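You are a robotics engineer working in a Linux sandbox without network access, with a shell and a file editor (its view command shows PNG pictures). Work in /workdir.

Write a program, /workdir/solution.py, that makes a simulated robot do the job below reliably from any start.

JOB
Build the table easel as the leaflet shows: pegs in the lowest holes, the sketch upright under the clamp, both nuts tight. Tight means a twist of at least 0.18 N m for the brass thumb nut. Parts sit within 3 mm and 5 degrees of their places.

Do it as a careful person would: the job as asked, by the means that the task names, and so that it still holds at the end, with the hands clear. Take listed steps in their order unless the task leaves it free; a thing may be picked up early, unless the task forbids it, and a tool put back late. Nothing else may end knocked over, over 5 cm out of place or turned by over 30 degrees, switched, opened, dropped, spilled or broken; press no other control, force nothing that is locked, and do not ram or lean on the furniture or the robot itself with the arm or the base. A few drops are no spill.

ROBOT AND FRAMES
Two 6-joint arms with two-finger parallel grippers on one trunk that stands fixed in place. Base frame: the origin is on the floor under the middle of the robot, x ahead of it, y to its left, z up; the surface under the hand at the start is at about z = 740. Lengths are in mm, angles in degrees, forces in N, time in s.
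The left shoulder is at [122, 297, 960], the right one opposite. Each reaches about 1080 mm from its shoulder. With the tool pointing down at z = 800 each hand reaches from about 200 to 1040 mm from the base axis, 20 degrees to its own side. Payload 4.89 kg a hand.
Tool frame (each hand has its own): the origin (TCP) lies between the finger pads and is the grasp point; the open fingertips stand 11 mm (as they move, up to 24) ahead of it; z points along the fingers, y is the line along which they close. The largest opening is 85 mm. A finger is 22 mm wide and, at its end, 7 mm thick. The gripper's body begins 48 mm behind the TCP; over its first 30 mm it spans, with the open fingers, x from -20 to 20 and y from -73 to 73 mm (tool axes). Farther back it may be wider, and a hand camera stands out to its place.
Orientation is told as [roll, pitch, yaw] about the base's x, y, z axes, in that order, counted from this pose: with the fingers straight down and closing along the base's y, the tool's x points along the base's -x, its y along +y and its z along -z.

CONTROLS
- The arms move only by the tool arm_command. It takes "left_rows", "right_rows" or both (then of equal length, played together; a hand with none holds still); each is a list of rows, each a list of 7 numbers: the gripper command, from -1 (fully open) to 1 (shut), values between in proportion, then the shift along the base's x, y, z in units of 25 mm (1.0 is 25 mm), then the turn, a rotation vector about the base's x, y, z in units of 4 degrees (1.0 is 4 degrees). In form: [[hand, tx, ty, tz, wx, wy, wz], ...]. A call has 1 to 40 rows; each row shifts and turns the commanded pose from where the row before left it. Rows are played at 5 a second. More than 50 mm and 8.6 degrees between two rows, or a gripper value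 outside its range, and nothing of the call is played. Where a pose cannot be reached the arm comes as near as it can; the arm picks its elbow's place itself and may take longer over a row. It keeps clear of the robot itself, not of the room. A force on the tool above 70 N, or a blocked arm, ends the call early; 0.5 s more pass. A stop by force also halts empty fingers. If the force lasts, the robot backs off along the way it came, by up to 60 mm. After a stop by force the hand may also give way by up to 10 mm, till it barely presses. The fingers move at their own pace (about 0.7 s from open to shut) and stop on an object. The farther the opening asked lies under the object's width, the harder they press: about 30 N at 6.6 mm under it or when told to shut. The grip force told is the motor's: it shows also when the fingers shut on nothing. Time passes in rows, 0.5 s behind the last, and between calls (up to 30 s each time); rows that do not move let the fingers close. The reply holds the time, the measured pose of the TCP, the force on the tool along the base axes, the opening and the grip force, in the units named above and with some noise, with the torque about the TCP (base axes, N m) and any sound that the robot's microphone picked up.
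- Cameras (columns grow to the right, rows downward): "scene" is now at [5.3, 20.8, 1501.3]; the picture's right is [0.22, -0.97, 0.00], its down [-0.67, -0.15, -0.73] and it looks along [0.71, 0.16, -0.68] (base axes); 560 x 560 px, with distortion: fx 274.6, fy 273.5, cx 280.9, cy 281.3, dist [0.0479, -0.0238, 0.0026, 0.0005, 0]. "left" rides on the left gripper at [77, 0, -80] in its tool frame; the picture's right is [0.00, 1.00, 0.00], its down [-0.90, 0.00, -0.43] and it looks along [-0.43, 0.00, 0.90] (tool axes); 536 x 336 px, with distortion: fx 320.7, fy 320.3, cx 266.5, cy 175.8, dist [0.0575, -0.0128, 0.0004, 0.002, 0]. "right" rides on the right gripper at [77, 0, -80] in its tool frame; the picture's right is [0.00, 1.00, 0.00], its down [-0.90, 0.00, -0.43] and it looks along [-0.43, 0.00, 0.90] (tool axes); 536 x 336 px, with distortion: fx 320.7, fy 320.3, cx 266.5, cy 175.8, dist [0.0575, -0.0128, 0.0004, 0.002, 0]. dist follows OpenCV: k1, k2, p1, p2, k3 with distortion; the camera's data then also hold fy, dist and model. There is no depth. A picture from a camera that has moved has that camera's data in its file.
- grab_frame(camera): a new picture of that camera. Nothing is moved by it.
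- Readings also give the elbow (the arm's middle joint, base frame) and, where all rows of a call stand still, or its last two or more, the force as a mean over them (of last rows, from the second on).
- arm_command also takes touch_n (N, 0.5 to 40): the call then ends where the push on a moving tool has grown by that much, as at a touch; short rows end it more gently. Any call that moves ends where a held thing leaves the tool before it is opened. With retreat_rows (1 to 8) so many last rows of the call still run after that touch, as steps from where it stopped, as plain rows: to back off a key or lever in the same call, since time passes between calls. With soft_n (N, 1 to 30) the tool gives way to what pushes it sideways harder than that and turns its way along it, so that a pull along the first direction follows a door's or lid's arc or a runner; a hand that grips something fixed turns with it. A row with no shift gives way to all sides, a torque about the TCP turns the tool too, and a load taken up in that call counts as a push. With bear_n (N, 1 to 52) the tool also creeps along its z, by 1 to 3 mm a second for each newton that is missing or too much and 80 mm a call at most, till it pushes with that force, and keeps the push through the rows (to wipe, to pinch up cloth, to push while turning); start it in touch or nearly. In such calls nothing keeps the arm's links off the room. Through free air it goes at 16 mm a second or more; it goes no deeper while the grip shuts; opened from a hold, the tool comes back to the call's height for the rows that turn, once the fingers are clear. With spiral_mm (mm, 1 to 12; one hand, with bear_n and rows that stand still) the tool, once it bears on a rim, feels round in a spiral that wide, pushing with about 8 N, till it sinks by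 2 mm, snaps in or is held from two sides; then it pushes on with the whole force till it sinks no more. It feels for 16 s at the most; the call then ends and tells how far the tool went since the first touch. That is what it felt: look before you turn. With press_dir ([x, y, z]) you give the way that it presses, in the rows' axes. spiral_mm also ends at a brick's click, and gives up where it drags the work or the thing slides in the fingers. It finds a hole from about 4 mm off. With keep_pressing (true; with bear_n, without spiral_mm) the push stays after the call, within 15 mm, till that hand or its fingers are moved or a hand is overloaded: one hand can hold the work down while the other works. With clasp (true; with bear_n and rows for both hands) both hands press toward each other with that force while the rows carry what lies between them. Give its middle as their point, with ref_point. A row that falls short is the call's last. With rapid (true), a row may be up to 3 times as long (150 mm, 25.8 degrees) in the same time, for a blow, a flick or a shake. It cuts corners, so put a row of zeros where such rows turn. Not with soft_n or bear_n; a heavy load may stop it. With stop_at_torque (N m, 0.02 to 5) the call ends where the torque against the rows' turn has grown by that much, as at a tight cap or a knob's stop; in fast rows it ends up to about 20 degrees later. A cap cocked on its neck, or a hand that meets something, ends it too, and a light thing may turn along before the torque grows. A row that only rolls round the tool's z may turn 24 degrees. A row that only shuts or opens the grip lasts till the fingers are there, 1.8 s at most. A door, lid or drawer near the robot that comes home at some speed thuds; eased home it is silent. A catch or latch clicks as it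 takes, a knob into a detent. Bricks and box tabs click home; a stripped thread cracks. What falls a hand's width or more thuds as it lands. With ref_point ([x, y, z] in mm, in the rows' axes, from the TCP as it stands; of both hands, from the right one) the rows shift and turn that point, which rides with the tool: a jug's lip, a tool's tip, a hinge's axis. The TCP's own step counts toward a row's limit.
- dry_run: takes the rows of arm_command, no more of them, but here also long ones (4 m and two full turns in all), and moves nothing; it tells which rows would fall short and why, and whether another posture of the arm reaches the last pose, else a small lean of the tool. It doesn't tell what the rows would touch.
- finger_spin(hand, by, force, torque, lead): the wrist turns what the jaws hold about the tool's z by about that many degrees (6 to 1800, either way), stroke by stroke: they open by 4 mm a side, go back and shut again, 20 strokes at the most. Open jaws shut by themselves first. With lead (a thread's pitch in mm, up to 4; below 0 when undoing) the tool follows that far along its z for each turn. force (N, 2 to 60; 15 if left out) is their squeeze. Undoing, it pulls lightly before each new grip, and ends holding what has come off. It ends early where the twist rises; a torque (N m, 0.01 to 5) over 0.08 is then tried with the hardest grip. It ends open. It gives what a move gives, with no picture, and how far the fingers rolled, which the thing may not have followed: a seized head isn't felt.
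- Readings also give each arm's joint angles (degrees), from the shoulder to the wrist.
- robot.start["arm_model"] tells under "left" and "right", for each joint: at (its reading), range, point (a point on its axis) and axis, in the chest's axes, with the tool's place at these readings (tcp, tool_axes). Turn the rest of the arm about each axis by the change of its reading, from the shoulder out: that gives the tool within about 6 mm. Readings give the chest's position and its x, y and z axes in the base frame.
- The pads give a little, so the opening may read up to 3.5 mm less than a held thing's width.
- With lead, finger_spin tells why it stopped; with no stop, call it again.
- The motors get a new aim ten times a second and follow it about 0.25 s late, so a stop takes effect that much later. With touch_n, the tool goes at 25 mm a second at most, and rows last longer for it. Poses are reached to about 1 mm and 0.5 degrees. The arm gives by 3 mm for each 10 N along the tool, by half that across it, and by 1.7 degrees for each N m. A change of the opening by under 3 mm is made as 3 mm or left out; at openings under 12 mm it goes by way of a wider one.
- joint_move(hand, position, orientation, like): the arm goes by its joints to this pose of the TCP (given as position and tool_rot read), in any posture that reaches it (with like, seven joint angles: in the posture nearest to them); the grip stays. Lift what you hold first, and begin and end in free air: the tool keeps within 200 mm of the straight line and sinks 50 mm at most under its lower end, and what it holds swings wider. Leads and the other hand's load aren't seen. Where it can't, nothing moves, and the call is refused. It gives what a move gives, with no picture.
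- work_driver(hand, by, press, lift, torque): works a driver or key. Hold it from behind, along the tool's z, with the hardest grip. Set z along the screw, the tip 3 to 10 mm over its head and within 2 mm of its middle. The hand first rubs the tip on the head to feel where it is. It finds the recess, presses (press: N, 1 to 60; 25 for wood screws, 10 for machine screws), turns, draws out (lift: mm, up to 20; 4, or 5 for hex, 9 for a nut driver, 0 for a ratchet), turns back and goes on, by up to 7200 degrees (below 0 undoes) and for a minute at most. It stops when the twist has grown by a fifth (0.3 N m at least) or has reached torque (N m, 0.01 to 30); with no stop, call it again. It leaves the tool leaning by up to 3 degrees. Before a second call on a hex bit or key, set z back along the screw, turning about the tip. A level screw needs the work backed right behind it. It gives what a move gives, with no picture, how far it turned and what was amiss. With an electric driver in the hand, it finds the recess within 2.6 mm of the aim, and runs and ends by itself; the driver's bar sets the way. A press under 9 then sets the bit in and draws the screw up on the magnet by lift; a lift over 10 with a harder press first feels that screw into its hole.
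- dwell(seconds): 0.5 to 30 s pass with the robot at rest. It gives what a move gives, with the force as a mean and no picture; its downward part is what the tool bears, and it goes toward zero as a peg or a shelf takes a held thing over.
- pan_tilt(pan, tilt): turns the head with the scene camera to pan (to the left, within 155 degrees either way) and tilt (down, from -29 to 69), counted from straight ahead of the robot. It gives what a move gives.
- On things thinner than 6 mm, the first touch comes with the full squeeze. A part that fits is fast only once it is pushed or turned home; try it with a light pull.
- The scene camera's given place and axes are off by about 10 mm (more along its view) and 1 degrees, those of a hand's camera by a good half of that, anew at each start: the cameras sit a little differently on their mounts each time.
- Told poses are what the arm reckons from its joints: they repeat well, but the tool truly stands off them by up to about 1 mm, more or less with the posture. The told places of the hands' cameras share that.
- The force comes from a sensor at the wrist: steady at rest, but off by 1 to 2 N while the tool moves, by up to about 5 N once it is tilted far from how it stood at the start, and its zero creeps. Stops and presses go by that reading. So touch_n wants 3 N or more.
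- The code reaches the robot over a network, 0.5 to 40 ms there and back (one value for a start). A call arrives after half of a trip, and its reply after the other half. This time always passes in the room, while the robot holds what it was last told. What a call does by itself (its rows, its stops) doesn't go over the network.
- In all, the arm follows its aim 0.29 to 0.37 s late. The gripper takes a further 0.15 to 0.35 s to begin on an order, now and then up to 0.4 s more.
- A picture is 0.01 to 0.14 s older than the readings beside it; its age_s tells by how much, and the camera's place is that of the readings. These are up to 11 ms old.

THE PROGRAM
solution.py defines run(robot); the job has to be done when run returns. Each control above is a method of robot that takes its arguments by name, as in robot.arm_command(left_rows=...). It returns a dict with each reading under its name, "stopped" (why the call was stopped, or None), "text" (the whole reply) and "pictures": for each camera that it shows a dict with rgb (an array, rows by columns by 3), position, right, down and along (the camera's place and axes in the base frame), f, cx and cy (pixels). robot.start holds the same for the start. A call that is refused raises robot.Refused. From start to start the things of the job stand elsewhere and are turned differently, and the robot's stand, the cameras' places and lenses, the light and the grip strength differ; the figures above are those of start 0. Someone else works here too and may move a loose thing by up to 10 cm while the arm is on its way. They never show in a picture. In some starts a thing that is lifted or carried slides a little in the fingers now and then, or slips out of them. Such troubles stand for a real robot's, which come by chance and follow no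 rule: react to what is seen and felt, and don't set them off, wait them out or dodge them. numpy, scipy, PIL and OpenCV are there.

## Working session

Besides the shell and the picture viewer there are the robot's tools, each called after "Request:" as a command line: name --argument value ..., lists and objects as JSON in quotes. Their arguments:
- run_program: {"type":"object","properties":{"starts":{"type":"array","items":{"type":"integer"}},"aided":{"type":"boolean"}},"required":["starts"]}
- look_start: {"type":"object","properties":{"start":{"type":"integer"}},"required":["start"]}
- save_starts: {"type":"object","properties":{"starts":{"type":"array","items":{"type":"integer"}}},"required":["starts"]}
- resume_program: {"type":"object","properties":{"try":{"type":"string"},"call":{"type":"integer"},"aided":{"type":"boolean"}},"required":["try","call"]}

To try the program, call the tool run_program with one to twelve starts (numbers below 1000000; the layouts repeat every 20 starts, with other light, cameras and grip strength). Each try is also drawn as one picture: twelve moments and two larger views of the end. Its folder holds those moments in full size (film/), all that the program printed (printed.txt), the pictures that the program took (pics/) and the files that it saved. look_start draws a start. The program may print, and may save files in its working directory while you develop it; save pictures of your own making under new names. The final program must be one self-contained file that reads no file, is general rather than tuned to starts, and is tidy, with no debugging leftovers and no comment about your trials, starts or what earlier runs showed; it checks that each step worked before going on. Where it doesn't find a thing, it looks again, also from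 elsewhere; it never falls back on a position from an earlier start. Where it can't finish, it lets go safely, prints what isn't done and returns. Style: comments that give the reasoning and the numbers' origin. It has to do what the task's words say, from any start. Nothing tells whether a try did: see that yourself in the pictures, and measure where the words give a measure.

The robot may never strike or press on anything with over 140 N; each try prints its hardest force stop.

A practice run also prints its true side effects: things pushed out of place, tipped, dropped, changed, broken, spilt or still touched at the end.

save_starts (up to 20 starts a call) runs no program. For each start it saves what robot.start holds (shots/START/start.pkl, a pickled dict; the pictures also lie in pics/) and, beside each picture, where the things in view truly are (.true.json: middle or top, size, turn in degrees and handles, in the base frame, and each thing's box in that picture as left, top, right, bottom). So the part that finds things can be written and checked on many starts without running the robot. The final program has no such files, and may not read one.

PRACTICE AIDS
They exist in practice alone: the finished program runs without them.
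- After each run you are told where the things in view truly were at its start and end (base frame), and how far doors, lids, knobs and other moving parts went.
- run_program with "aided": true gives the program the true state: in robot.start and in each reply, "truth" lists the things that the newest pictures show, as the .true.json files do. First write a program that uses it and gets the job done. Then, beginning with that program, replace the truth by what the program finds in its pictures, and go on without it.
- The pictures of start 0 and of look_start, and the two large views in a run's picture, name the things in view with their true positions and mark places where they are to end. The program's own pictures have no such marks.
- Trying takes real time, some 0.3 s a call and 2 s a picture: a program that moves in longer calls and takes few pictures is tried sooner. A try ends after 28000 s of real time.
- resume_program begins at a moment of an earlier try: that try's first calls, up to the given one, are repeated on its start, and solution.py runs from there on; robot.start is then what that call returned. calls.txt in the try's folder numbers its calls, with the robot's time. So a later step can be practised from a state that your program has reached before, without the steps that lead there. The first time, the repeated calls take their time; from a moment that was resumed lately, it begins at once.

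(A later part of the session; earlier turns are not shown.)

```bash
cd /workdir/dev; cat p8_hands.py; cat x_dev.py
```

```text
# ---------------------------------------------------------------------------
# Taking things and setting them down.
# ---------------------------------------------------------------------------
HOVER = 55.0        # the hand stops this high over a grip, where its camera sees the thing
ENOUGH, AMPLE = 4.0, 14.0       # clearances: the least that is taken, and the most that counts
LAST_RESORT = 20.0  # grips of this cost are less firm, and are only offered after a mishap


class Grip:
    """The tool's pose in a thing's frame.

    The fingers come down the floor's z and close along its y; their lowest corner ends at
    its origin. lean tips the hand about the closing line, above 0 with the camera up. cant
    tips it sideways, which gains 4 mm of reach a degree, but may leave the thing askew
    between the pads. cost says how much less the grip is liked, in mm of clearance.
    A grip that skims goes on down until the fingers touch what the thing lies on.
    """

    def __init__(self, floor, width, lean, cant, cost, skims=False):
        lean_lift, cant_lift = np.abs(np.sin(np.radians([lean, cant]))) * [11, width / 2 + 12]
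        tips = floor @ shift(0, 0, lean_lift + cant_lift)
        hand = DOWN @ ry(lean) @ shift(0, 0, -tip_reach(width))
        self.tool, self.entry = tips @ hand, tips @ rx(cant) @ hand
        self.width, self.cost, self.skims = width, cost, skims
        self.builds = cost < 10 and not cant    # the others only serve to lay a thing elsewhere


def all_round(step):
    return [rz(a) for a in range(0, 360, step)]


@functools.lru_cache(maxsize=None)
def grips(kind):
    """The fingertips stay 1.5 mm over what a thing lies on."""
    def plain(floor, width, cost=0, cants=(0, -8, 8), leans=(0, -18, 18, -35, 35)):
        return [(floor @ way, width, lean, cant, cost + abs(lean) / 8 + abs(cant) / 2)
                for way in all_round(180) for lean in leans for cant in cants]

    def along_post(z, half):
        return shift(0, half - 1.5, z) @ rx(90) @ rz(90)

    def aslant(z, width, angle, aside, depth):
        """At an angle to a round thing's axis, so that it can be given a quarter turn."""
        return [(shift(0, 0, z) @ ry(side * angle) @ shift(side * aside, 0, -depth), width, 0, 0, 10)
                for side in (-1, 1)]

    def last_resorts(floor, length, width):
        """For a board that has fallen against something: by its middle or an end, and also 4 mm
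        less deep, as one finger would meet the table if the board leans."""
        spots = [(0, lean) for lean in (0, -25, 25)]
        spots += itertools.product((14 - length / 2, length / 2 - 14), (0, -25, 25, -45, 45))
        return [(floor @ way @ shift(x, 0, lift), width, lean, 0, LAST_RESORT + lift + abs(x) / 25)
                for way in all_round(180) for x, lean in spots for lift in (0, 4)]

    def by_end(length, y, z, roll, width):
        """At 45 degrees on the end of a board that lies rolled so, to stand it on the other."""
        floor = shift(0, y, z) @ rx(-roll)
        return [(floor @ shift(side * (length / 2 - 14)) @ rz(90 - 90 * side * np.sign(lean)), width, lean, 0, 10)
                for side in (-1, 1) for lean in (-45, 45)] + last_resorts(floor, length, width)

    table = {
        "base": plain(SOCKETS @ shift(0, 0, -29), 38, cants=[0]),
        # The hand leans towards the stud, so that it is above the foot when the upright
        # stands, and the camera sees the foot. The less it leans, the lower it must hold.
        "upright": [(rz(a) @ along_post(z, half), width, lean, 0, cost)
                    for a, half, width in ((0, 8, 22), (90, 11, 16))
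                    for z, lean, cost in ((96, 52, 0), (82, 40, 1), (70, 28, 3))]
        + [grip for floor, width in ((along_post(120, 8), 22), (rz(90) @ along_post(120, 11), 16))
           for grip in plain(floor, width, 10) + last_resorts(floor, 225, width)],
        # Leaning, the hand is above the peg's axis at the hole, with the camera looking down on it.
        "peg": [(shift(6, 0, 23), 13.8, -22, 0, 0), (shift(5, 0, 22), 13.8, -40, 0, 3),
                (shift(0, 0, 24), 13.8, 0, 0, 10), (shift(-5, 0, 22), 13.8, 40, 0, 10)]
        # One that lies is taken by its head, or beside a wall by its two ends.
        + [(shift(5.6, 0, 29) @ ry(-90), 13.8, 50, 0, 4)] + plain(shift(5.4, 0, 32) @ ry(-90), 13.8, 10, [0])
        + [(shift(5.4, y, 24) @ ry(-90) @ rz(a), 47.7, lean, 0, 14)
           for y, lean in ((-6, 0), (6, 0), (0, -25), (0, 25)) for a in (-90, 90)],
        # The hand cannot pass between the uprights, so it holds the ledge outside them.
        "ledge": [(shift(86 * side, -9, 1.5) @ rz(90 - 90 * side * np.sign(lean)), 50, lean, 0, cost)
                  for side in (-1, 1) for lean, cost in ((48, 0), (58, 2), (-38, 4))] + plain(shift(0, -9, 1.5), 50, 10)
        + by_end(200, -9, 13, 180, 50) + by_end(200, -6, 6, 90, 12) + by_end(200, -12, 8.7, -90, 17.4)
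        + last_resorts(shift(0, -9, 1.5), 200, 50),
        "canvas": plain(shift(0, 0, CANVAS[2] - 35), CANVAS[1], cants=[0]),
        "clamp": plain(shift(0, -9, -3.5), 50) + by_end(164, -9, -3.5, 0, 50)
        + by_end(164, -9, 10.5, 180, 50) + by_end(164, -6, 3.3, 90, 17.4) + by_end(164, -12, 3.3, -90, 17.4),
        "rail": plain(shift(0, 0, 1.5), 24) + by_end(170, 0, 1.5, 0, 24) + by_end(170, -9, 6, 90, 12),
        # The fingers pass the washer on both sides of its ridge. Leaning, the pads take it
        # near their lower corners. On a flat top only the very corners get down to it.
        "washer": [(shift(0, 0, -3), 21, 0, 0, 0), (shift(-5, 0, -4), 21, 22, 0, 2), (shift(5, 0, -4), 21, -22, 0, 3),
                   (shift(-5.8, 0, 1.3), 21, 58, 0, 9, True)],
        # A nut that has rolled up to a wall is taken by its faces.
        "nut": [(shift(0, 0, 2), 26.5, 0, 0, 0), (shift(0, 0, 2), 26.5, 25, 0, 10)]
        + aslant(9.75, 26.5, 45, 0, 4) + aslant(9.75, 26.5, 135, 8, 2.5)
        + plain(shift(8, 0, 9.75) @ ry(-90), 26.5, 10, [0], (0, -20, 20))
        + [(shift(10, 0, 7.5) @ ry(-90) @ rz(a), 15, lean, 0, 14) for a in (-90, 90) for lean in (0, -15, 15)],
        "cup": [(shift(0, 0, 16), 47, lean, 0, abs(lean) / 3) for lean in (0, -15, 15)]
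        + [grip for angle in (45, 68, 90, 112, 135) for grip in aslant(28, 47, angle, 0, 10)],
    }
    return [Grip(way @ floor, *rest) for floor, *rest in table[kind] for way in likenesses(kind)]


def likenesses(kind):
    """The turns after which a thing is as before."""
    return all_round(15 if kind == "washer" else 30 if kind in ROUND else 180 if kind in ("upright", "rail") else 360)


def level(thing):
    """The thing's pose, turned level on the side that is lowest now."""
    ups = [(rest @ way)[2, :3] for rest in LOOKS[thing.kind][2] for way in likenesses(thing.kind)]
    return turn(swing(thing.pose[:3, :3] @ max(ups, key=lambda up: up @ thing.pose[2, :3]), Z)) @ thing.pose


def quarter_turns(kind, pose):
    """The rests that bring an overturned part nearer to upright. A round one goes by way
    of its side, and a board by way of an end, as a finger would otherwise get under it."""
    if kind not in ("nut", "cup", "ledge", "clamp", "rail") or pose[2, 2] > 0.7:
        return []
    if pose[2, 2] < -0.5 or (kind not in ROUND and abs(pose[2, 0]) < 0.7):
        return [ry(90) @ way for way in (likenesses(kind) if kind in ROUND else all_round(180))]
    return [shift()]


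Hold = collections.namedtuple("Hold", "merit arm grip opening place source", defaults=[None] * 3)


class Hands(Room):
    def __init__(self, robot):
        super().__init__(robot)
        self.latest = None      # the kind of thing that a hand last went for
        self.doubted = set()    # kinds that a hand has had trouble with: they may lie any way
        self.tried = []         # the tool's poses in all grips so far; one that comes up again has failed

    def park(self, arm):
        if gap(arm.aim, arm.rest)[0] > 20:
            self.travel(arm, arm.rest)

    def loose(self, kind=None):
        return [t for t in self.things if t.place is None and t.kind in ([kind] if kind else MOVABLE)]

    def holds(self, thing, pose, among=None, but=(), setting=False):
        """The ways to take a thing that rests at the pose, or for setting it down there, best
        first; among: only these ways. Wide fingers forgive more, narrow ones fit in gaps."""
        found, there = [], Thing(thing.kind, pose)
        if not setting and any(lies_on(t, there) for t in self.loose() if t is not thing and t not in but):
            return []
        # Fingers that are still round a thing after setting it down would take it along.
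        least = there.outline()[:, 2].max() + 28 - HOVER if setting else 0
        offered = [g for g in grips(thing.kind) if g.cost < LAST_RESORT or thing.kind in self.doubted]
        for arm in self.arms:
            obstacles = self.obstacles(arm, [thing, *but], [self.other(arm).rest])
            choice = [Hold(-g.cost, arm, g) for g in offered] if among is None else among
            for hold in (h for h in choice if h.arm is arm):
                poses = [moved(pose @ (hold.grip.tool if setting else hold.grip.entry), (0, 0, dz))
                         for dz in (0, 25, HOVER)]
                if poses[0][2, 2] > -0.4 or poses[0][2, 3] < least:
                    continue
                failures = sum(sum(gap(poses[0], T)) < 15 for T in self.tried if not setting)
                if failures > 1 or self.room_along(arm, poses[:1], obstacles, hold.grip.width, close=True) < ENOUGH:
                    continue
                options = []
                for spare, cost in [(9, 0)] if hold.grip.skims else [(22, 0), (14, 2), (9, 5)]:
                    width = hold.grip.width + spare
                    room = self.room_along(arm, poses, obstacles, width, close=True, enough=ENOUGH)
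                    if room >= ENOUGH:
                        options.append((min(room, AMPLE) - cost + self.ease(arm, poses[2]), width))
                    if room == -np.inf or room >= AMPLE:
                        break
                if options:
                    merit, width = max(options)
                    merit += hold.merit - AMPLE - 4 * failures
                    found.append(hold._replace(merit=merit, opening=min(width, hold.opening or 85)))
        return sorted(found, key=lambda hold: -hold.merit)

    @staticmethod
    def ease(arm, T):
        """0 for a pose well inside the joints' ranges and on the arm's own side, else less."""
        return min(arm.slack(arm.posture(T)[0]) - 30, 0) / 6 + min(arm.sign * T[1, 3], 0) / 100

    def free_spots(self, thing, keep_off=(), rests=None):
        """Poses in which the thing could be set down, as it lies or in the given rests, with
        25 mm of bare table round it; those in easy reach and near to it come first."""
        here = thing.middle()
        rests = [figure(thing.kind, rest)[0] for rest in rests or [level(thing)]]
        taken = [t.footprint() for t in self.things if t is not thing] + list(keep_off)
        grid = sorted(itertools.product(range(420, 860, 30), range(-540, 570, 30)),
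                      key=lambda p: abs(p[0] - 600) + 0.3 * abs(abs(p[1]) - 250) + 0.3 * np.hypot(*(p - here[:2])))
        border = 90 if thing.kind in ROUND and abs(rests[0][2, 2]) < 0.5 else 10    # on its side, it may roll
        offered = collections.defaultdict(list)     # a spot next to one that was no use is no use either
        for (x, y), yaw in itertools.product(grid, (0, 180, 90, -90, 45, -45, 135, -135)):
            if all(np.hypot(x - u, y - v) > 80 for u, v in offered[yaw]):
                spots = [shift(x, y, self.table) @ rz(yaw) @ rest for rest in rests]
                patch = Thing(thing.kind, spots[0]).footprint(25)
                if inset(self.top, cv2.boxPoints(patch)).min() > border and not any(overlap(patch, t) for t in taken):
                    offered[yaw].append((x, y))
                    yield from spots

    def shift_to(self, thing, spots, wanted=None):
        """Move a thing to the first of the spots that a hand can take it to, and where
        wanted(pose) holds. A round one that is turned over may drop its last 4 mm."""
        first = self.holds(thing, thing.pose)
        for spot in itertools.islice(spots if first else (), 400):
            drop = 4 * (thing.kind in ROUND and spot[2, :3] @ thing.pose[2, :3] < 0.7)
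            holds = self.holds(thing, moved(spot, (0, 0, drop)), first, setting=True)
            if holds and (wanted is None or wanted(spot)):
                self.take(thing, holds[0])
                if not self.set_down(holds[0].arm, spot):
                    raise Trouble("the %s met something on the way down" % thing.kind)
                return True
        return False

    def sight(self, arm, thing):
        """Find a resting thing exactly in a new picture. A search far round its outline finds
        one that has shifted, but may catch on what the cup mirrors; so a near one is made too."""
        view = arm.look()
        move, edges = max((fit([view], [thing], shift(*thing.middle()), CLOSE_UP, self.solids([thing]), reaches)
                           for reaches in ((14, 8, 4, 2.5), (4, 2.5))), key=lambda found: found[1])
        log("sight", thing.kind, untwist(inv(shift(*thing.middle())) @ move @ shift(*thing.middle())), edges)  #DEV
        shot("sight_" + thing.kind, view, [Thing(thing.kind, move @ thing.pose)], self.solids([thing]))  #DEV
        if edges < 0.5:
            raise Trouble("the %s is not where it was" % thing.kind)
        thing.pose = move @ thing.pose

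    def take(self, thing, hold):
        arm, grip, self.latest = hold.arm, hold.grip, thing.kind
        log("take", thing.kind, arm.side, "merit %.1f cost %.1f opening %d" % (hold.merit, grip.cost, hold.opening))  #DEV
        self.tried.append(thing.pose @ grip.entry)
        self.park(self.other(arm))
        arm.opening = hold.opening
        self.travel(arm, moved(thing.pose @ grip.entry, (0, 0, HOVER)))
        self.sight(arm, thing)
        target = thing.pose @ grip.entry
        arm.way_out = moved(target, (0, 0, HOVER))
        arm.play(between(arm.aim, moved(target, (0, 0, HOVER - 5))) + between(arm.way_out, target, 5)[1:], touch_n=5)
        if grip.skims and not arm.reply["stopped"]:
            arm.line(moved(target, (0, 0, -5)), 0.5, touch_n=3)
        log("  down", untwist(inv(target) @ arm.pose), arm.force, arm.reply["stopped"], extra(arm))  #DEV
        off = untwist(inv(target) @ arm.pose)
        if np.linalg.norm(off[:3]) > 3.5 + 3 * grip.skims:
            raise Trouble("the fingers met something on the way down to the " + thing.kind)
        # The full squeeze would shoot a washer out from between the pads' corners.
        arm.jaws(grip.width - 3 if grip.skims else 0)
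        log("  shut", untwist(inv(target) @ arm.pose), arm.width, arm.squeeze, arm.force)  #DEV
        if not -3.5 < arm.width - grip.width < (0.8 if grip.builds else 2.5) or arm.squeeze < 8:
            arm.jaws(hold.opening)
            raise Trouble("the fingers did not close on the " + thing.kind)
        # The pads centre and square the thing; only a miss in their own plane remains.
        arm.gripped = thing.held = inv(grip.tool @ twist(off * [1, 0, 1, 0, 1, 0]))
        arm.load, arm.hold = thing, hold._replace(source=thing.pose)
        if arm.line(arm.way_out, 12):
            raise Trouble("the %s did not come up" % thing.kind)
        arm.way_out = None

    def in_hand(self, arm, view):
        """Measure how the load lies between the pads, and return the share of its edges met.
        The camera sees the pads' plane edge-on, so it tells the load's tilt to 2 degrees only
        and its depth to 1.5 mm. The grip tells more, as the load rested level at a known
        height, unless the picture shows that it has slid."""
        thing = arm.load
        if arm.width < arm.hold.grip.width - 3.5 or arm.squeeze < 3:
            arm.lost = True
            raise Trouble("the %s has slipped out of the fingers" % thing.kind)
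        screens = self.solids([thing])
        up = (arm.gripped @ inv(arm.hold.source))[:3, 2]
        pads = arm.pose @ shift(0, 0, 12) @ ry(np.degrees(np.arctan2(up[0], up[2])))
        gripped = arm.pose @ arm.gripped

        def trial(sigma, x=0, z=0, tilt=0):
            pose = pads @ shift(x, 0, z) @ ry(tilt) @ inv(pads) @ gripped
            move, edges = fit([view], [Thing(thing.kind, pose)], pads, sigma, screens, (12, 6, 3, 2.5))
            return edges, move @ pose

        def likelihood(found):
            """A long slide or a tilt needs more proof than a short one, and one against gravity most."""
            move = found[1] @ inv(gripped)
            slide = apply(move, pads[:3, 3]) - pads[:3, 3]
            return found[0] - 0.005 * np.linalg.norm(slide) - 0.01 * gap(shift(), move)[1] \
                - 0.02 * max(min(slide[2], slide @ pads[:3, 2]), 0)

        edges, pose = trial((1.5, 0.3, 0.25, 0.1, 0.08, 0.2))
        log("  in hand", untwist(inv(pads) @ pose @ inv(gripped) @ pads), edges)  #DEV
        if edges < 0.8:
            starts = [(x, 0) for x in (-12, -6, 6, 12)] + [(0, z) for z in (-18, -12, -6, 0, 6)]
            found = [trial((3, 0.3, 3, 0.2, 0.1, 0.2), *start) for start in starts]
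            # A peg and an upright point away from the camera, and the canvas shows one edge only.
            if thing.kind not in ("peg", "upright", "canvas"):
                found += [trial((3, 0.3, 3, 0.2, 3.7, 0.2), 0, z, tilt) for z in (-12, -6, 0) for tilt in (-8, 0, 8)]
            slid = max(found, key=likelihood)
            log("  loose", untwist(inv(pads) @ slid[1] @ inv(gripped) @ pads)[[0, 2, 4]], slid[0], likelihood(slid))  #DEV
            if likelihood(slid) > max(edges + 0.12, 0.42):
                log("  SLID")  #DEV
                edges, pose = slid
                arm.gripped = inv(arm.pose) @ pose
        thing.held = inv(arm.pose) @ pose
        return edges

    def let_go(self, arm, way_out, spare=12):
        arm.jaws(arm.hold.grip.width + spare)
        self.solids()
        arm.load.held = None
        arm.load, arm.way_out = None, way_out
        arm.back_out()

    def set_down(self, arm, spot, doubt=False):
        """Lower the load until it touches; returns False, with the load still held, if that
        is too high. Where it is in doubt or not seen, it may hang up to 25 mm lower."""
        thing = arm.load
        self.travel(arm, moved(spot @ inv(thing.held), (0, 0, HOVER - 15)))
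        early = 25 if self.in_hand(arm, arm.look()) < 0.3 or doubt else 6
        heights = [*range(32, early, -4), *range(early, -7, -1)]
        target = spot @ inv(thing.held)
        arm.way_out = moved(target, (0, 0, HOVER))
        arm.play(between(arm.aim, moved(target, (0, 0, 36)), 8) + [moved(target, (0, 0, dz)) for dz in heights],
                 touch_n=4)
        log("  set down", arm.pose[:3, 3] - target[:3, 3], arm.force, arm.reply["stopped"])  #DEV
        if arm.pose[2, 3] > target[2, 3] + early:
            arm.back_out()
            return False
        self.let_go(arm, arm.way_out)
        thing.pose = spot
        return True


def overlap(a, b):
    return cv2.rotatedRectangleIntersection(a, b)[0] > 0


def lies_on(upper, lower):
    """Whether a part has fallen onto another. The thinnest boards' middles are then 12 mm apart."""
    return upper.kind in LIGHT and upper.middle()[2] > lower.middle()[2] + 6 \
        and overlap(upper.footprint(-3), lower.footprint())
import pickle,os,time,base64
np.set_printoptions(precision=2,suppress=True,linewidth=200)
DEV={'n':0,'W':None,'shots':True}
def log(*a):
    W=DEV['W']; t=max(x.reply['time_s'] for x in W.arms) if W else 0
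    print('%6.1f'%t,*[('%.2f'%x if isinstance(x,float) else x) for x in a],flush=True,file=DEV.setdefault('file',None) or DEV.update(file=open('log.txt','w')) or DEV['file'])
def heard(a):
    if DEV['W'] and extra(a): log('   #',a.side,extra(a),a.force,a.width)
def shot(name,v,things,screens=(),s=2):
    if not DEV['shots']: return
    v=copy.copy(v); v.load=[]
    im=cv2.resize(v.rgb[:,:,::-1],None,fx=s,fy=s,interpolation=cv2.INTER_CUBIC)
    for th in things:
        t=Trace(v,th.shape,inv(v.pose)@th.pose,[*screens,*[b for o in things if o is not th for b in o.solids()]]).search(2.5); m=t.match(np.zeros(len(t.uv)),1)[0]
        for p,mm in zip(t.uv,m): cv2.circle(im,tuple((((p+.5)*s-.5)*16).round().astype(int)),14,(0,255,0) if abs(mm)<.7 else (255,0,0) if abs(mm)<2 else (0,0,255),-1,cv2.LINE_AA,4)
    DEV['n']+=1; cv2.imwrite('s%03d_%s.jpg'%(DEV['n'],name),im,[cv2.IMWRITE_JPEG_QUALITY,88])
def keep(v):
    W=DEV['W']; DEV['v']=DEV.get('v',0)+1
    if DEV['shots']:
        pickle.dump(dict(rgb=v.rgb,f=v.f[0],fy=v.f[1],cx=v.c[0],cy=v.c[1],dist=v.dist,tool=v.tool,width=v.width,side=v.arm.side,mount=v.arm.mount,teal=v.arm.teal,table=W.table,top=W.top,time=v.arm.reply['time_s'],
            things=[(t.kind,t.pose,t.place,t.held) for t in W.things if t.kind in SHAPES]),open('v%03d.pkl'%DEV['v'],'wb'))
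    return v
def extra(a): return [l.split('; the commanded')[0].replace('the force on the tool changed by as much as was asked','TOUCH') for l in a.reply['text'].split('\n') if not l.startswith(('left_','right_','left joints','right joints','chest','head','time_s'))] or ''
def checkpoint(W,step):
    st=dict(doubted=W.doubted,block_x=W.block_x,step=step,table=W.table,top=W.top,things=[(t.kind,t.pose,t.place) for t in W.things],arms=[(a.mount,a.teal,a.opening,a.aim) for a in W.arms],time=max(x.reply['time_s'] for x in W.arms))
    pickle.dump(st,open('state_%02d.pkl'%(step+100*DEV.setdefault(step,0)),'wb')); log('== checkpoint',step+100*DEV[step]); DEV[step]+=1
def restore(W,st):
    W.table,W.top=st['table'],st['top']; W.things=[]
    for k,p,pl in st['things']:
        p=twist(untwist(p)); t=Thing(k,p); t.place=pl; W.things.append(t)
        if k=='base': W.base=t
    for a,(m,te,o,aim) in zip(W.arms,st['arms']): a.mount,a.teal,a.opening,a.aim=m,te,o,aim
    W.doubted=st.get('doubted',{k for k in COUNTS if W.missing(k)}); W.block_x=st.get('block_x',next((t.pose[:3,0] for t in W.loose('block')),None))
    return st['step']
```

```bash
cd /workdir/dev; sed -n 1,450p p9_job.py
```

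```text
# ---------------------------------------------------------------------------
# The job.
# ---------------------------------------------------------------------------
# The leaflet's steps: each part, and its place in the base's frame.
STEPS = [("upright", FEET @ shift(side * SPAN)) for side in (1, -1)]
STEPS += [("peg", EASEL @ shift(side * SPAN, 8, LOW_HOLE) @ rx(90)) for side in (-1, 1)]
STEPS += [("ledge", EASEL @ shift(0, 0, LEDGE_Z)),
          ("canvas", EASEL @ shift(0, -16.5, LEDGE_Z + BOARD)),
          ("clamp", EASEL @ shift(0, 0, LEDGE_Z + BOARD + CANVAS[2])),
          ("rail", EASEL @ shift(0, 0, POST))]
STEPS += [(kind, EASEL @ shift(side * SPAN, 0, POST + BOARD + z))
          for kind, z in (("washer", 0), ("nut", 2)) for side in (-1, 1)]
STEPS += [("cup", RECESS @ shift(0, 0, -11))]
COUNTS = collections.Counter(kind for kind, _ in STEPS)
MOVABLE = list(COUNTS)
LIGHT = ("upright", "peg", "ledge", "clamp", "rail", "cup")     # these may be laid aside

# How a part goes home along its own z. gates: how far from its place it must pass a rim, the
# first where it meets its mates; stop: how far from its place the fingers must leave it;
# push: the force that shows that it is home, in N; looks: where it is held while the camera
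# measures the mates, as (away from the camera, towards the front, over the first gate). A part
# hides what is under it, so it is held aside; a board so far that both studs show.
# safe: how far from its place its mates hold it, so that it may be let go and pressed on later;
# retreat: how far the hand backs straight off afterwards; at the top it has little reach left;
# doubt: how far short of its stop it counts as home. A washer any higher is on the stud's
# chamfer. The canvas has no rim to land on: if it touches early, it has slid down in the fingers.
Fitting = collections.namedtuple("Fitting", "gates stop push looks safe retreat doubt", defaults=[0, 45, 2.5])
FITTINGS = {
    "upright": Fitting([SOCKET_DEPTH], 0, 20, [(0, 0, 25), (0, 0, 5)], safe=10),
    "peg": Fitting([16], 0, 26, [(0, 0, 25), (0, 0, 5)], safe=11),
    "ledge": Fitting([STUD_TIP - LEDGE_Z, POST - LEDGE_Z], 0, 5, [(0, 42, 25)], safe=155),
    "canvas": Fitting([10], 0, 3, [(0, 15, 21)], doubt=12),
    "clamp": Fitting([49, 21, 6], 0, 6, [(0, 55, 25), (70, 55, 25)], safe=16.5),
    "rail": Fitting([STUD_TIP - POST], 0, 6, [(0, 40, 25), (70, 40, 25)], safe=12),
    "washer": Fitting([10], 5.3, 3, [(0, 0, 27), (24, 36, 14), (24, -36, 14), (22, 0, 14)], retreat=32, doubt=0.6),
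    "nut": Fitting([8], 5.3, 3, [(0, 0, 27), (24, 24, 14), (24, -24, 14)], retreat=30),
    "cup": Fitting([11, 7], 0, 5, [(0, 0, 40)]),
}
# Where a part is tried again when it lands on a rim, in mm from the first aim. The narrowest
# lead-in, a stud's, catches it from 1.2 mm off, so these leave no gaps.
PROBES = [(0, 0)] + [(1.9 * np.cos(a), 1.9 * np.sin(a)) for a in np.radians([0, 180, 60, 240, 120, 300])]
RUN_DOWN = 5 * 360      # a nut has 6 mm to go at a pitch of 1 mm; after this turn it is within 1 mm

# The camera's x, y (to the arm's own side) and height over the table, the tool's pitch and
# yaw, and the opening. Together the two arms' views cover the table from several sides.
SURVEY = [(560, 420, 540, 15, 0, 85), (730, 400, 500, -5, 0, 50), (780, 440, 450, 5, -75, 85),
          (680, 90, 490, -5, 0, 85), (540, 70, 520, 15, 0, 50), (620, 40, 450, 5, 70, 85)]
# Close views of a thing: the tool's pitch and yaw, the distance for the base, and the opening.
CLOSE_UPS = [(0, 0, 400, 85), (-25, 70, 330, 60), (-30, 0, 280, 85), (-10, -45, 360, 60), (10, -90, 400, 85)]


class Job(Hands):
    def __init__(self, robot):
        super().__init__(robot)
        self.base = None
        self.block_x = None     # the way that the small parts' block points
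        self.flaws = []         # what is built in, but not as it should be

    def built(self, kinds=None):
        return [t for t in self.things if t.place is not None and (kinds is None or t.kind in kinds)]

    def move_easel(self, move):
        for thing in self.built():
            thing.pose = move @ thing.pose

    def missing(self, kind):
        return COUNTS.get(kind, 1) - sum(t.kind == kind for t in self.things)

    # -- Looking ------------------------------------------------------------
    @contextlib.contextmanager
    def minding(self, things):
        """For a while, keep the arms clear of these too."""
        self.things += things
        try:
            yield
        finally:
            self.things = [t for t in self.things if t not in things]

    def tour(self, round_number):
        """Views of the whole table; each further round takes them from other places. What
        stands there may be unknown, so the arms stay over the canvas and the leaflet."""
        dx, dy, dyaw = ((0, 0, 0), (-50, 70, 25), (20, -70, -25))[round_number % 3]
        views = []
        for arm in self.arms:
            self.park(arm)
        with self.minding([Thing("unknown", shift(x, 0, self.table), plain_shape((depth, 1600, height)))
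                           for x, depth, height in ((600, 400, 140), (1100, 640, 275))]):
            for arm in self.arms:
                self.park(self.other(arm))
                for x, y, height, pitch, yaw, arm.opening in SURVEY:
                    tool = rz(arm.sign * (yaw + dyaw)) @ ry(pitch) @ DOWN
                    eye = np.array([x + dx, arm.sign * (y + dy), self.table + height])
                    views += self.view_from(arm, moved(tool, eye - (tool @ CAMERA)[:3, 3]))
        return views

    def view_from(self, arm, tool):
        """A list of one view, or of none if the arm cannot get there."""
        poses = self.route(arm, tool)
        return [] if poses is None or arm.play(poses) else [arm.look()]

    def close_ups(self, arm, centre, scale=1.0):
        self.park(self.other(arm))
        views = []
        for pitch, yaw, distance, arm.opening in CLOSE_UPS:
            tool = rz(-arm.sign * yaw) @ ry(pitch) @ DOWN
            views += self.view_from(arm, moved(tool, centre - apply(tool @ CAMERA, (0, 0, scale * distance))))
        return views

    def first_sight(self, views):
        """Learn the table's tints, and the cameras' mounts from the base, which way round
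        ever its edges fit best."""
        for arm in self.arms:
            # The table top is the least red thing in view, and fills about half of it.
            tints = np.vstack([v.tints()[~v.blind & (v.rgb[..., 0] < 250)] for v in views if v.arm is arm])
            arm.teal = np.median(tints[tints[:, 0] < np.percentile(tints[:, 0], 15) + 0.1], 0)

        def best(arm, guesses):
            results = []
            for guess in guesses:
                arm.mount = CAMERA
                results.append((*calibrate(arm, [v for v in views if v.arm is arm], guess), arm.mount))
            return max(results, key=lambda result: result[1], default=(None, 0, CAMERA))

        # A camera that sees little of the base may settle on wrong edges, so it starts once
        # more from where the other one has found it.
        guesses = [place @ under for _, place, under in Plan(views, self.table).candidates("base", False)]
        results = [best(arm, guesses) for arm in self.arms]
        surer = max(results, key=lambda result: result[1])
        results = [result if result is surer else max(result, best(arm, surer[:1]), key=lambda result: result[1])
                   for arm, result in zip(self.arms, results)] if guesses else results
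        log("first sight", min(r[1] for r in results), [(untwist(inv(CAMERA) @ m), b[2, 3], e) for b, e, m in results])  #DEV
        if min(edges for _, edges, _ in results) < 0.65 or gap(results[0][0], results[1][0])[0] > 10:
            raise Trouble("the base is not in sight")
        for arm, (_, _, mount) in zip(self.arms, results):
            arm.mount = mount
        for view in views:
            view.hang()
        self.table = np.mean([base[2, 3] for base, _, _ in results])
        self.base = Thing("base", surer[0])
        self.base.place = shift()
        self.things = [self.base]

    def survey(self, round_number):
        """Find the easel and all loose things anew: from afar those that lie as the kit is
        laid out, and then the others close up."""
        views = self.tour(round_number)
        if self.base is None:
            self.first_sight(views)
        plan = Plan(views, self.table)
        if self.top is None:
            self.top = plan.top
        self.find_easel(plan)
        self.things = self.built() + self.loose("holder")
        for thing in self.built():
            plan.strike_out(thing)
        for kind in (k for k in LOOKS if k not in self.doubted and LOOKS[k][0] != BRASS):
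            for _ in range(self.missing(kind)):
                for merit, _, pose in plan.find(kind, self.solids())[:1]:
                    log("  found", kind, "%.2f" % merit, pose[:3, 3], round(heading(pose[:3, 0])))  #DEV
                    # Of the leaflet, only the foot is sought by colour.
                    if merit > {"leaflet": 0.3, "block": 0.45}.get(kind, 0.6):
                        self.add(plan, kind, pose)
        for kind in (k for k in LOOKS if k in MOVABLE):
            while self.missing(kind) and self.hunt(plan, kind):
                pass

    def find_easel(self, plan):
        fits = []
        for guess in [self.base.pose] + [place @ under for _, place, under in plan.candidates("base", False)]:
            parts = [Thing(t.kind, guess @ t.place) for t in self.built()]
            move, edges = fit(plan.views, parts, guess, FROM_AFAR, (), (14, 8, 4, 2.5))
            fits.append((edges, move @ guess))
        edges, pose = max(fits, key=lambda found: found[0])
        log("  found easel", edges, pose[:3, 3])  #DEV
        if edges < 0.4:
            raise Trouble("the easel is not in sight")
        self.move_easel(pose @ inv(self.base.pose))

    def add(self, plan, kind, pose):
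        """Take note of a found thing, and of those whose places go with it."""
        if kind == "block":     # its edges are the same both ways round, but not its brass, while it has all
            if self.block_x is None:
                self.block_x = max((pose, pose @ rz(180)), key=lambda T: sum(
                    plan.brass(T @ seat) for seat in SEATS["nut"] + SEATS["washer"]))[:3, 0]
            pose = pose if pose[:3, 0] @ self.block_x > 0 else pose @ rz(180)
        self.things = [t for t in self.things if not t.kind == kind == "holder"] + [Thing(kind, pose)]
        plan.strike_out(self.things[-1])
        if kind == "canvas" and 4 < pose[2, 3] - self.table < 12 and pose[2, 2] > 0.99:
            self.add(plan, "holder", moved(pose, (0, 0, -8)))
        for small, seat in ((k, pose @ seat) for k in SEATS for seat in SEATS[k] if kind == "block"):
            move, edges = fit(plan.views, [Thing(small, seat)], seat, (2, 2, 1e-3, 1e-3, 1e-3, 1e-3), self.solids())
            log("  seat", small, edges, plan.brass(seat))  #DEV
            seated = edges > 0.7 if small == "peg" else plan.brass(seat) > 0.35 and small not in self.doubted
            if seated and self.missing(small):
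                self.add(plan, small, move @ seat)

    def hunt(self, plan, kind):
        """Look closely where the far views show something like a thing; True if it is one."""
        leads = [(merit, Thing(kind, pose), [moved(place, (0, 0, self.table - place[2, 3]))])
                 for merit, place, pose in plan.find(kind, self.solids(), anywhere=True)[:4] if merit > 0.3]
        # A peg that lies on the block is as dark as it, and only its edges can show it.
        leads += [(0, Thing("block", t.pose),
                   [t.pose @ shift(x, y) for x in range(-90, 91, 12) for y in range(-42, 43, 12)])
                  for t in self.loose("block") if kind == "peg"]
        for merit, suspect, places in leads:
            pose, views = suspect.pose, []
            arms = sorted(self.arms, key=lambda a: -a.sign * pose[1, 3])
            with self.minding([suspect]):
                for scale, arm in itertools.product((0.6 if suspect.kind in ROUND else 0.9, 1.15), arms):
                    if len(views) < 3:
                        views += self.close_ups(arm, suspect.middle(), scale)
            log("  hunt", kind, merit, suspect.middle(), len(views))  #DEV
            if len(views) > 1:
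                merit, pose = locate(views, kind, places, self.solids())
                log("    close", merit, Thing(kind, pose).middle(), "tilt", np.degrees(np.arccos(pose[2, 2].clip(-1, 1))))  #DEV
                shot("hunt_" + kind, views[0], [Thing(kind, pose)], self.solids())  #DEV
            if merit > (0.62 if len(views) > 1 else 0.75):
                self.add(plan, kind, pose)
                return True
        return False

    def measure(self):
        """Close views of the base fix each camera's mount more exactly than the far ones."""
        heights = []
        for arm in self.arms:
            views, mount = self.close_ups(arm, apply(self.base.pose, (0, 0, 30))), arm.mount
            pose, edges = calibrate(arm, views, self.base.pose, self.solids([self.base]))
            log("measure", arm.side, len(views), edges, untwist(inv(CAMERA) @ arm.mount), pose[:3, 3], heading(pose[:3, 0]))  #DEV
            if edges < 0.6:
                arm.mount = mount
                raise Trouble("the base is not where it was")
            self.base.pose = pose
            heights.append(pose[2, 3])
        for thing in self.things:
            assumed = pose[2, 3] if thing is self.base else self.table
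            thing.pose = moved(thing.pose, (0, 0, np.mean(heights) - assumed))
        self.table = np.mean(heights)

    # -- Planning -----------------------------------------------------------
    def station(self, goal, tool, fitting, look=(0, 0, 25)):
        """The tool's pose for one of a fitting's looks; tool is its pose in the part's frame."""
        lengthwise, aside, height = look
        T = goal @ shift(0, 0, fitting.gates[0] + height) @ tool
        front = T[:3, 1] * (-1 if T[:3, 1] @ self.base.pose[:3, 1] > 0 else 1)
        return moved(T, aside * front + lengthwise * np.cross(T[:3, 1], goal[:3, 2]))

    def seatings(self, thing, place):
        """The arms and grips that can seat a thing, each with its best turn of the place."""
        fitting = FITTINGS[thing.kind]
        found = {}
        # The other hand holds the base against a peg, which it cannot if the arms cross.
        for arm in (a for a in self.arms if thing.kind != "peg" or a.sign * place[0, 3] < 0):
            obstacles = self.obstacles(arm, [thing], [self.other(arm).rest])

            def merit(goal, grip):
                way_in = [self.station(goal, grip.tool, fitting, fitting.looks[0])]
                way_in += [goal @ shift(0, 0, h) @ grip.tool
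                           for h in np.linspace(fitting.gates[0] + 8, fitting.stop, 4)]
                # A peg is seen best, and the hand is highest, with the camera straight above it.
                rolled = abs(way_in[0][2, 1]) if thing.kind == "peg" else 0
                if way_in[0][2, 2] > -0.3 or rolled > 0.6:
                    return -np.inf
                room = self.room_along(arm, way_in, obstacles, grip.width, close=True, enough=ENOUGH)
                if room >= ENOUGH:
                    way_out = [way_in[-1] @ shift(0, 0, -d) for d in (0, 20, fitting.retreat)]
                    room = min(room, self.room_along(arm, way_out, obstacles, grip.width + 12, close=True))
                return min(room, AMPLE) - AMPLE + self.ease(arm, way_in[0]) - 12 * rolled if room >= ENOUGH else -np.inf

            known = {}      # many pairs of grip and turn put the tool in the same pose
            for grip, way in itertools.product((g for g in grips(thing.kind) if g.builds), likenesses(thing.kind)):
                key = ((way @ grip.tool).round(3) + 0).tobytes()
                if key not in known:
                    known[key] = merit(self.base.pose @ place @ way, grip)
                if known[key] - grip.cost > found.get((arm, grip), [-np.inf])[0]:
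                    found[arm, grip] = Hold(known[key] - grip.cost, arm, grip, None, place @ way)
        return list(found.values())

    def best_way(self, kind, place):
        """The holds that can seat a part of that kind; and the best of them that can also
        take one where it lies, or None, with that part."""
        if not self.loose(kind):
            raise Trouble("no %s is in sight" % kind)
        among = self.seatings(self.loose(kind)[0], place)
        options = [(hold, thing) for thing in self.loose(kind) for hold in self.holds(thing, thing.pose, among)]
        return among, *max(options, key=lambda option: option[0].merit, default=(None, self.loose(kind)[0]))

    def rehearse(self, base_pose, skip=()):
        """Go through the steps in thought, with the base at that pose. Yields for each the
        room as it will then be and the result of best_way. The skipped things are left out."""
        stage = copy.copy(self)
        stage.base = Thing("base", base_pose)
        stage.things = [stage.base] + [t for t in self.things if t is not self.base and t not in skip]
        for kind, place in STEPS:
            if stage.loose(kind):
                among, hold, thing = stage.best_way(kind, place)
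                yield stage, among, hold, thing
                stage.things.remove(thing)
            stage.things.append(Thing(kind, base_pose @ place))
            stage.things[-1].place = place

    def base_spot(self):
        """Where to build: facing the robot and about 600 mm ahead, as the arms hardly reach
        the nuts beyond 700. Costs are in mm from there. Parts in the way can be laid aside;
        the block, the canvas and the leaflet stay where they are."""
        others = [(t, t.footprint()) for t in self.things if t is not self.base]
        wishes = [(shift(x, y, self.table) @ rz(yaw - 90), 0) for x in range(545, 730, 10)
                  for y in range(-220, 230, 10) for yaw in range(-30, 31, 10)] + [(self.base.pose, -60)]
        options = []
        for pose, cost in wishes:
            x, y, askew = pose[0, 3], pose[1, 3], abs(wrap(heading(pose[:3, 0]) + 90))
            cost += 0.5 * abs(x - 600) + 2 * max(x - 680, 0) + 0.2 * abs(y) + 0.5 * askew + 5 * max(askew - 30, 0)
            centre, size, angle = Thing("base", pose).footprint()
            patch = centre, np.add(size, 0 if pose is self.base.pose else 30), angle
            in_way = [t for t, other in others if overlap(patch, other)]
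            if inset(self.top, cv2.boxPoints((centre, size, angle))).min() > 3 and all(t.kind in LIGHT for t in in_way):
                options.append((cost + 40 * len(in_way), pose, in_way))
        best, tried = (np.inf, None, None), []
        for cost, pose, in_way in sorted(options, key=lambda option: option[0]):
            if cost >= best[0] or len(tried) == 14:
                break
            if all(distance + 2 * angle > 45 for distance, angle in (gap(pose, other) for other in tried)):
                tried.append(pose)
                # The pegs may push the base back by some 8 mm.
                for _, among, hold, thing in self.rehearse(pose @ shift(0, 8), in_way):
                    # A washer laid on the bare table is hard to take up again.
                    relaying = 150 if thing.kind == "washer" else 50
                    cost += 4 * max(-hold.merit - 6, 0) if hold else relaying if among else 1000
                    if cost >= best[0]:
                        break
                log("  spot", pose[:2, 3], round(heading(pose[:3, 0]) + 90), len(in_way), cost, thing.kind)  #DEV
                best = min(best, (cost, pose, in_way), key=lambda option: option[0])
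        if best[1] is None:
            raise Trouble("there is no room for the base")
        return best[1:]

    def place_base(self):
        pose, in_way = self.base_spot()
        for thing in in_way:
            if not self.shift_to(thing, self.free_spots(thing, [Thing("base", pose).footprint(40)])):
                raise Trouble("the %s cannot be laid aside" % thing.kind)
        if pose is not self.base.pose and not self.shift_to(self.base, [pose]):
            raise Trouble("the base cannot be moved")

    def prepare(self):
        """Move what the growing easel would bar from the hands, while it can still be had."""
        for stage, among, hold, thing in self.rehearse(self.base.pose):
            if hold is None and not stage.holds(thing, thing.pose):
                self.shift_to(thing, self.free_spots(thing, [self.base.footprint(40)]),
                              lambda spot: stage.holds(thing, spot, among))

    # -- Building -----------------------------------------------------------
    def relay(self, thing, among):
        """Lay a part down where one of those holds takes it. An overturned one is given a
        quarter turn, or else laid where it can be given one. True if it was moved."""
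        def useful(spot):
            rests = quarter_turns(thing.kind, spot)
            holds = self.holds(thing, spot, None if rests else among)
            return any((rest @ hold.grip.tool)[2, 2] < -0.6 for hold in holds for rest in rests) if rests else holds

        turns = quarter_turns(thing.kind, thing.pose)
        return any(self.shift_to(thing, self.free_spots(thing, [self.base.footprint(40)], rests), wanted)
                   for rests, wanted in ((turns, useful), (turns, None), ([level(thing)], useful)) if rests)

    def build(self, kind, place):
        """Fetch a part and seat it. One that no grip takes straight there is first laid
        down where one does, or freed of a neighbour."""
        if kind in self.doubted and self.missing(kind) and self.fallen_home(kind, place):
            return
        keep_off = [self.base.footprint(40)]
        for _ in range(6):
            among, hold, thing = self.best_way(kind, place)
            if hold:
                self.take(thing, hold)
                return self.seat(hold.arm)
            if not among:
                break
            if any(self.relay(thing, among) for thing in self.loose(kind)):
                continue
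            neighbours = [t for thing in self.loose(kind) if not self.holds(thing, thing.pose) for t in self.loose()
                          if t is not thing and t.kind in LIGHT and self.holds(thing, thing.pose, but=[t])]
            if not any(self.shift_to(t, self.free_spots(t, keep_off + [t.footprint(30)])) for t in neighbours):
                break
        raise Trouble("no hand can bring a %s to its place" % kind)

    def brace(self, arm, goal, tool):
        """Press the base down for the other hand, which has that pose in a peg's frame: a peg
        takes more force than the 6 N at which the base slides. With 48 N on the plate's front
        half, friction holds 40 N in line with the peg, and 20 N from the plate's far end."""
        fitting = FITTINGS["peg"]
        busy = [self.station(goal, tool, fitting), goal @ shift(0, 0, -15) @ tool,
                goal @ tool @ shift(0, 0, -fitting.retreat)]
        obstacles = self.obstacles(arm, [self.base], busy)
        with_base = self.obstacles(arm, (), busy)
        peg_x = apply(inv(self.base.pose), busy[0][:3, 3])[0]
        points = [(x, y) for x in (-108, -75, -45, -15, 15, 45, 75, 108) for y in (-55, -35, -12)
                  if np.hypot(*RECESS[:2, 3] - (x, y)) > 32]
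        ways = itertools.product(points, (15, 30, 42), range(0, 360, 30), range(0, 360, 45))
        arm.opening, tried = 0, 0
        for (x, y), lean, towards, roll in sorted(ways, key=lambda way: abs(way[0][0] - peg_x) + 2 * way[1]):
            tips = self.base.pose @ shift(x, y, PLATE + lean / 5)
            touch = tips @ rz(towards) @ ry(lean) @ rz(roll) @ shift(0, 0, 24) @ DOWN
            poses = [moved(touch, (0, 0, dz)) for dz in (10, 30, 50)]
            if self.room_along(arm, poses, obstacles, 0, enough=12) < 12 \
                    or self.room_along(arm, poses, with_base, 0) < 5:
                continue
            # While the hand presses, its aim lies some 22 mm under the plate's top.
            if not self.guard_allows(arm, [poses[-1], touch, moved(touch, (0, 0, -22))], busy):
                continue
            poses, tried = self.route(arm, poses[-1]), tried + 1
            if poses is None and tried < 12:
                continue
            if poses is None or arm.play(poses):
                break
            log("  brace", round(peg_x), x, y, lean, towards, roll)  #DEV
            arm.way_out = arm.aim
            arm.line(moved(touch, (0, 0, 8)))
            arm.play([arm.aim] * 10, bear_n=48, press_dir=[0, 0, -1], keep_pressing=True)
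            log("  braced", arm.pose[:3, 3] - touch[:3, 3], arm.force)  #DEV
            return
        raise Trouble("the free hand cannot hold the base")

    def sight_easel(self, views):
        """Find what is built so far in new pictures, and return how it has moved."""
        easel = self.built()
        self.move_easel(shift(0, 0, self.table - self.base.pose[2, 3]))

        def trial(x=0, y=0, yaw=0):
            start = self.base.pose @ shift(x, y) @ rz(yaw) @ inv(self.base.pose)
            parts = [Thing(t.kind, start @ t.pose) for t in easel]
            move, edges = fit(views, parts, self.base.pose, CLOSE_UP, self.solids(easel), (14, 8, 4, 2.5))
            return move @ start, edges

        move, edges = trial()
        if edges < 0.55:    # a push or a nut's twist may have moved it farther than one fit reaches
            starts = itertools.product((-8, 0, 8), (-8, 0, 8), (-4, 0, 4))
            best = max(itertools.starmap(trial, starts), key=lambda found: found[1])
            move, edges = best if best[1] > edges + 0.1 else (move, edges)
        log("  easel", untwist(inv(self.base.pose) @ move @ self.base.pose), edges)  #DEV
        if edges < 0.4:
            shot("lost", views[-1], easel, self.solids(easel))  #DEV
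            raise Trouble("the easel is not where it was")
        self.move_easel(move)
        return move

    def line_up(self, arm, place, views):
        """Measure the load and its mates in the same pictures, so that the camera's own
        errors cancel. Returns the pose that the load is to end in, and how well a mate is seen."""
        thing = arm.load
```

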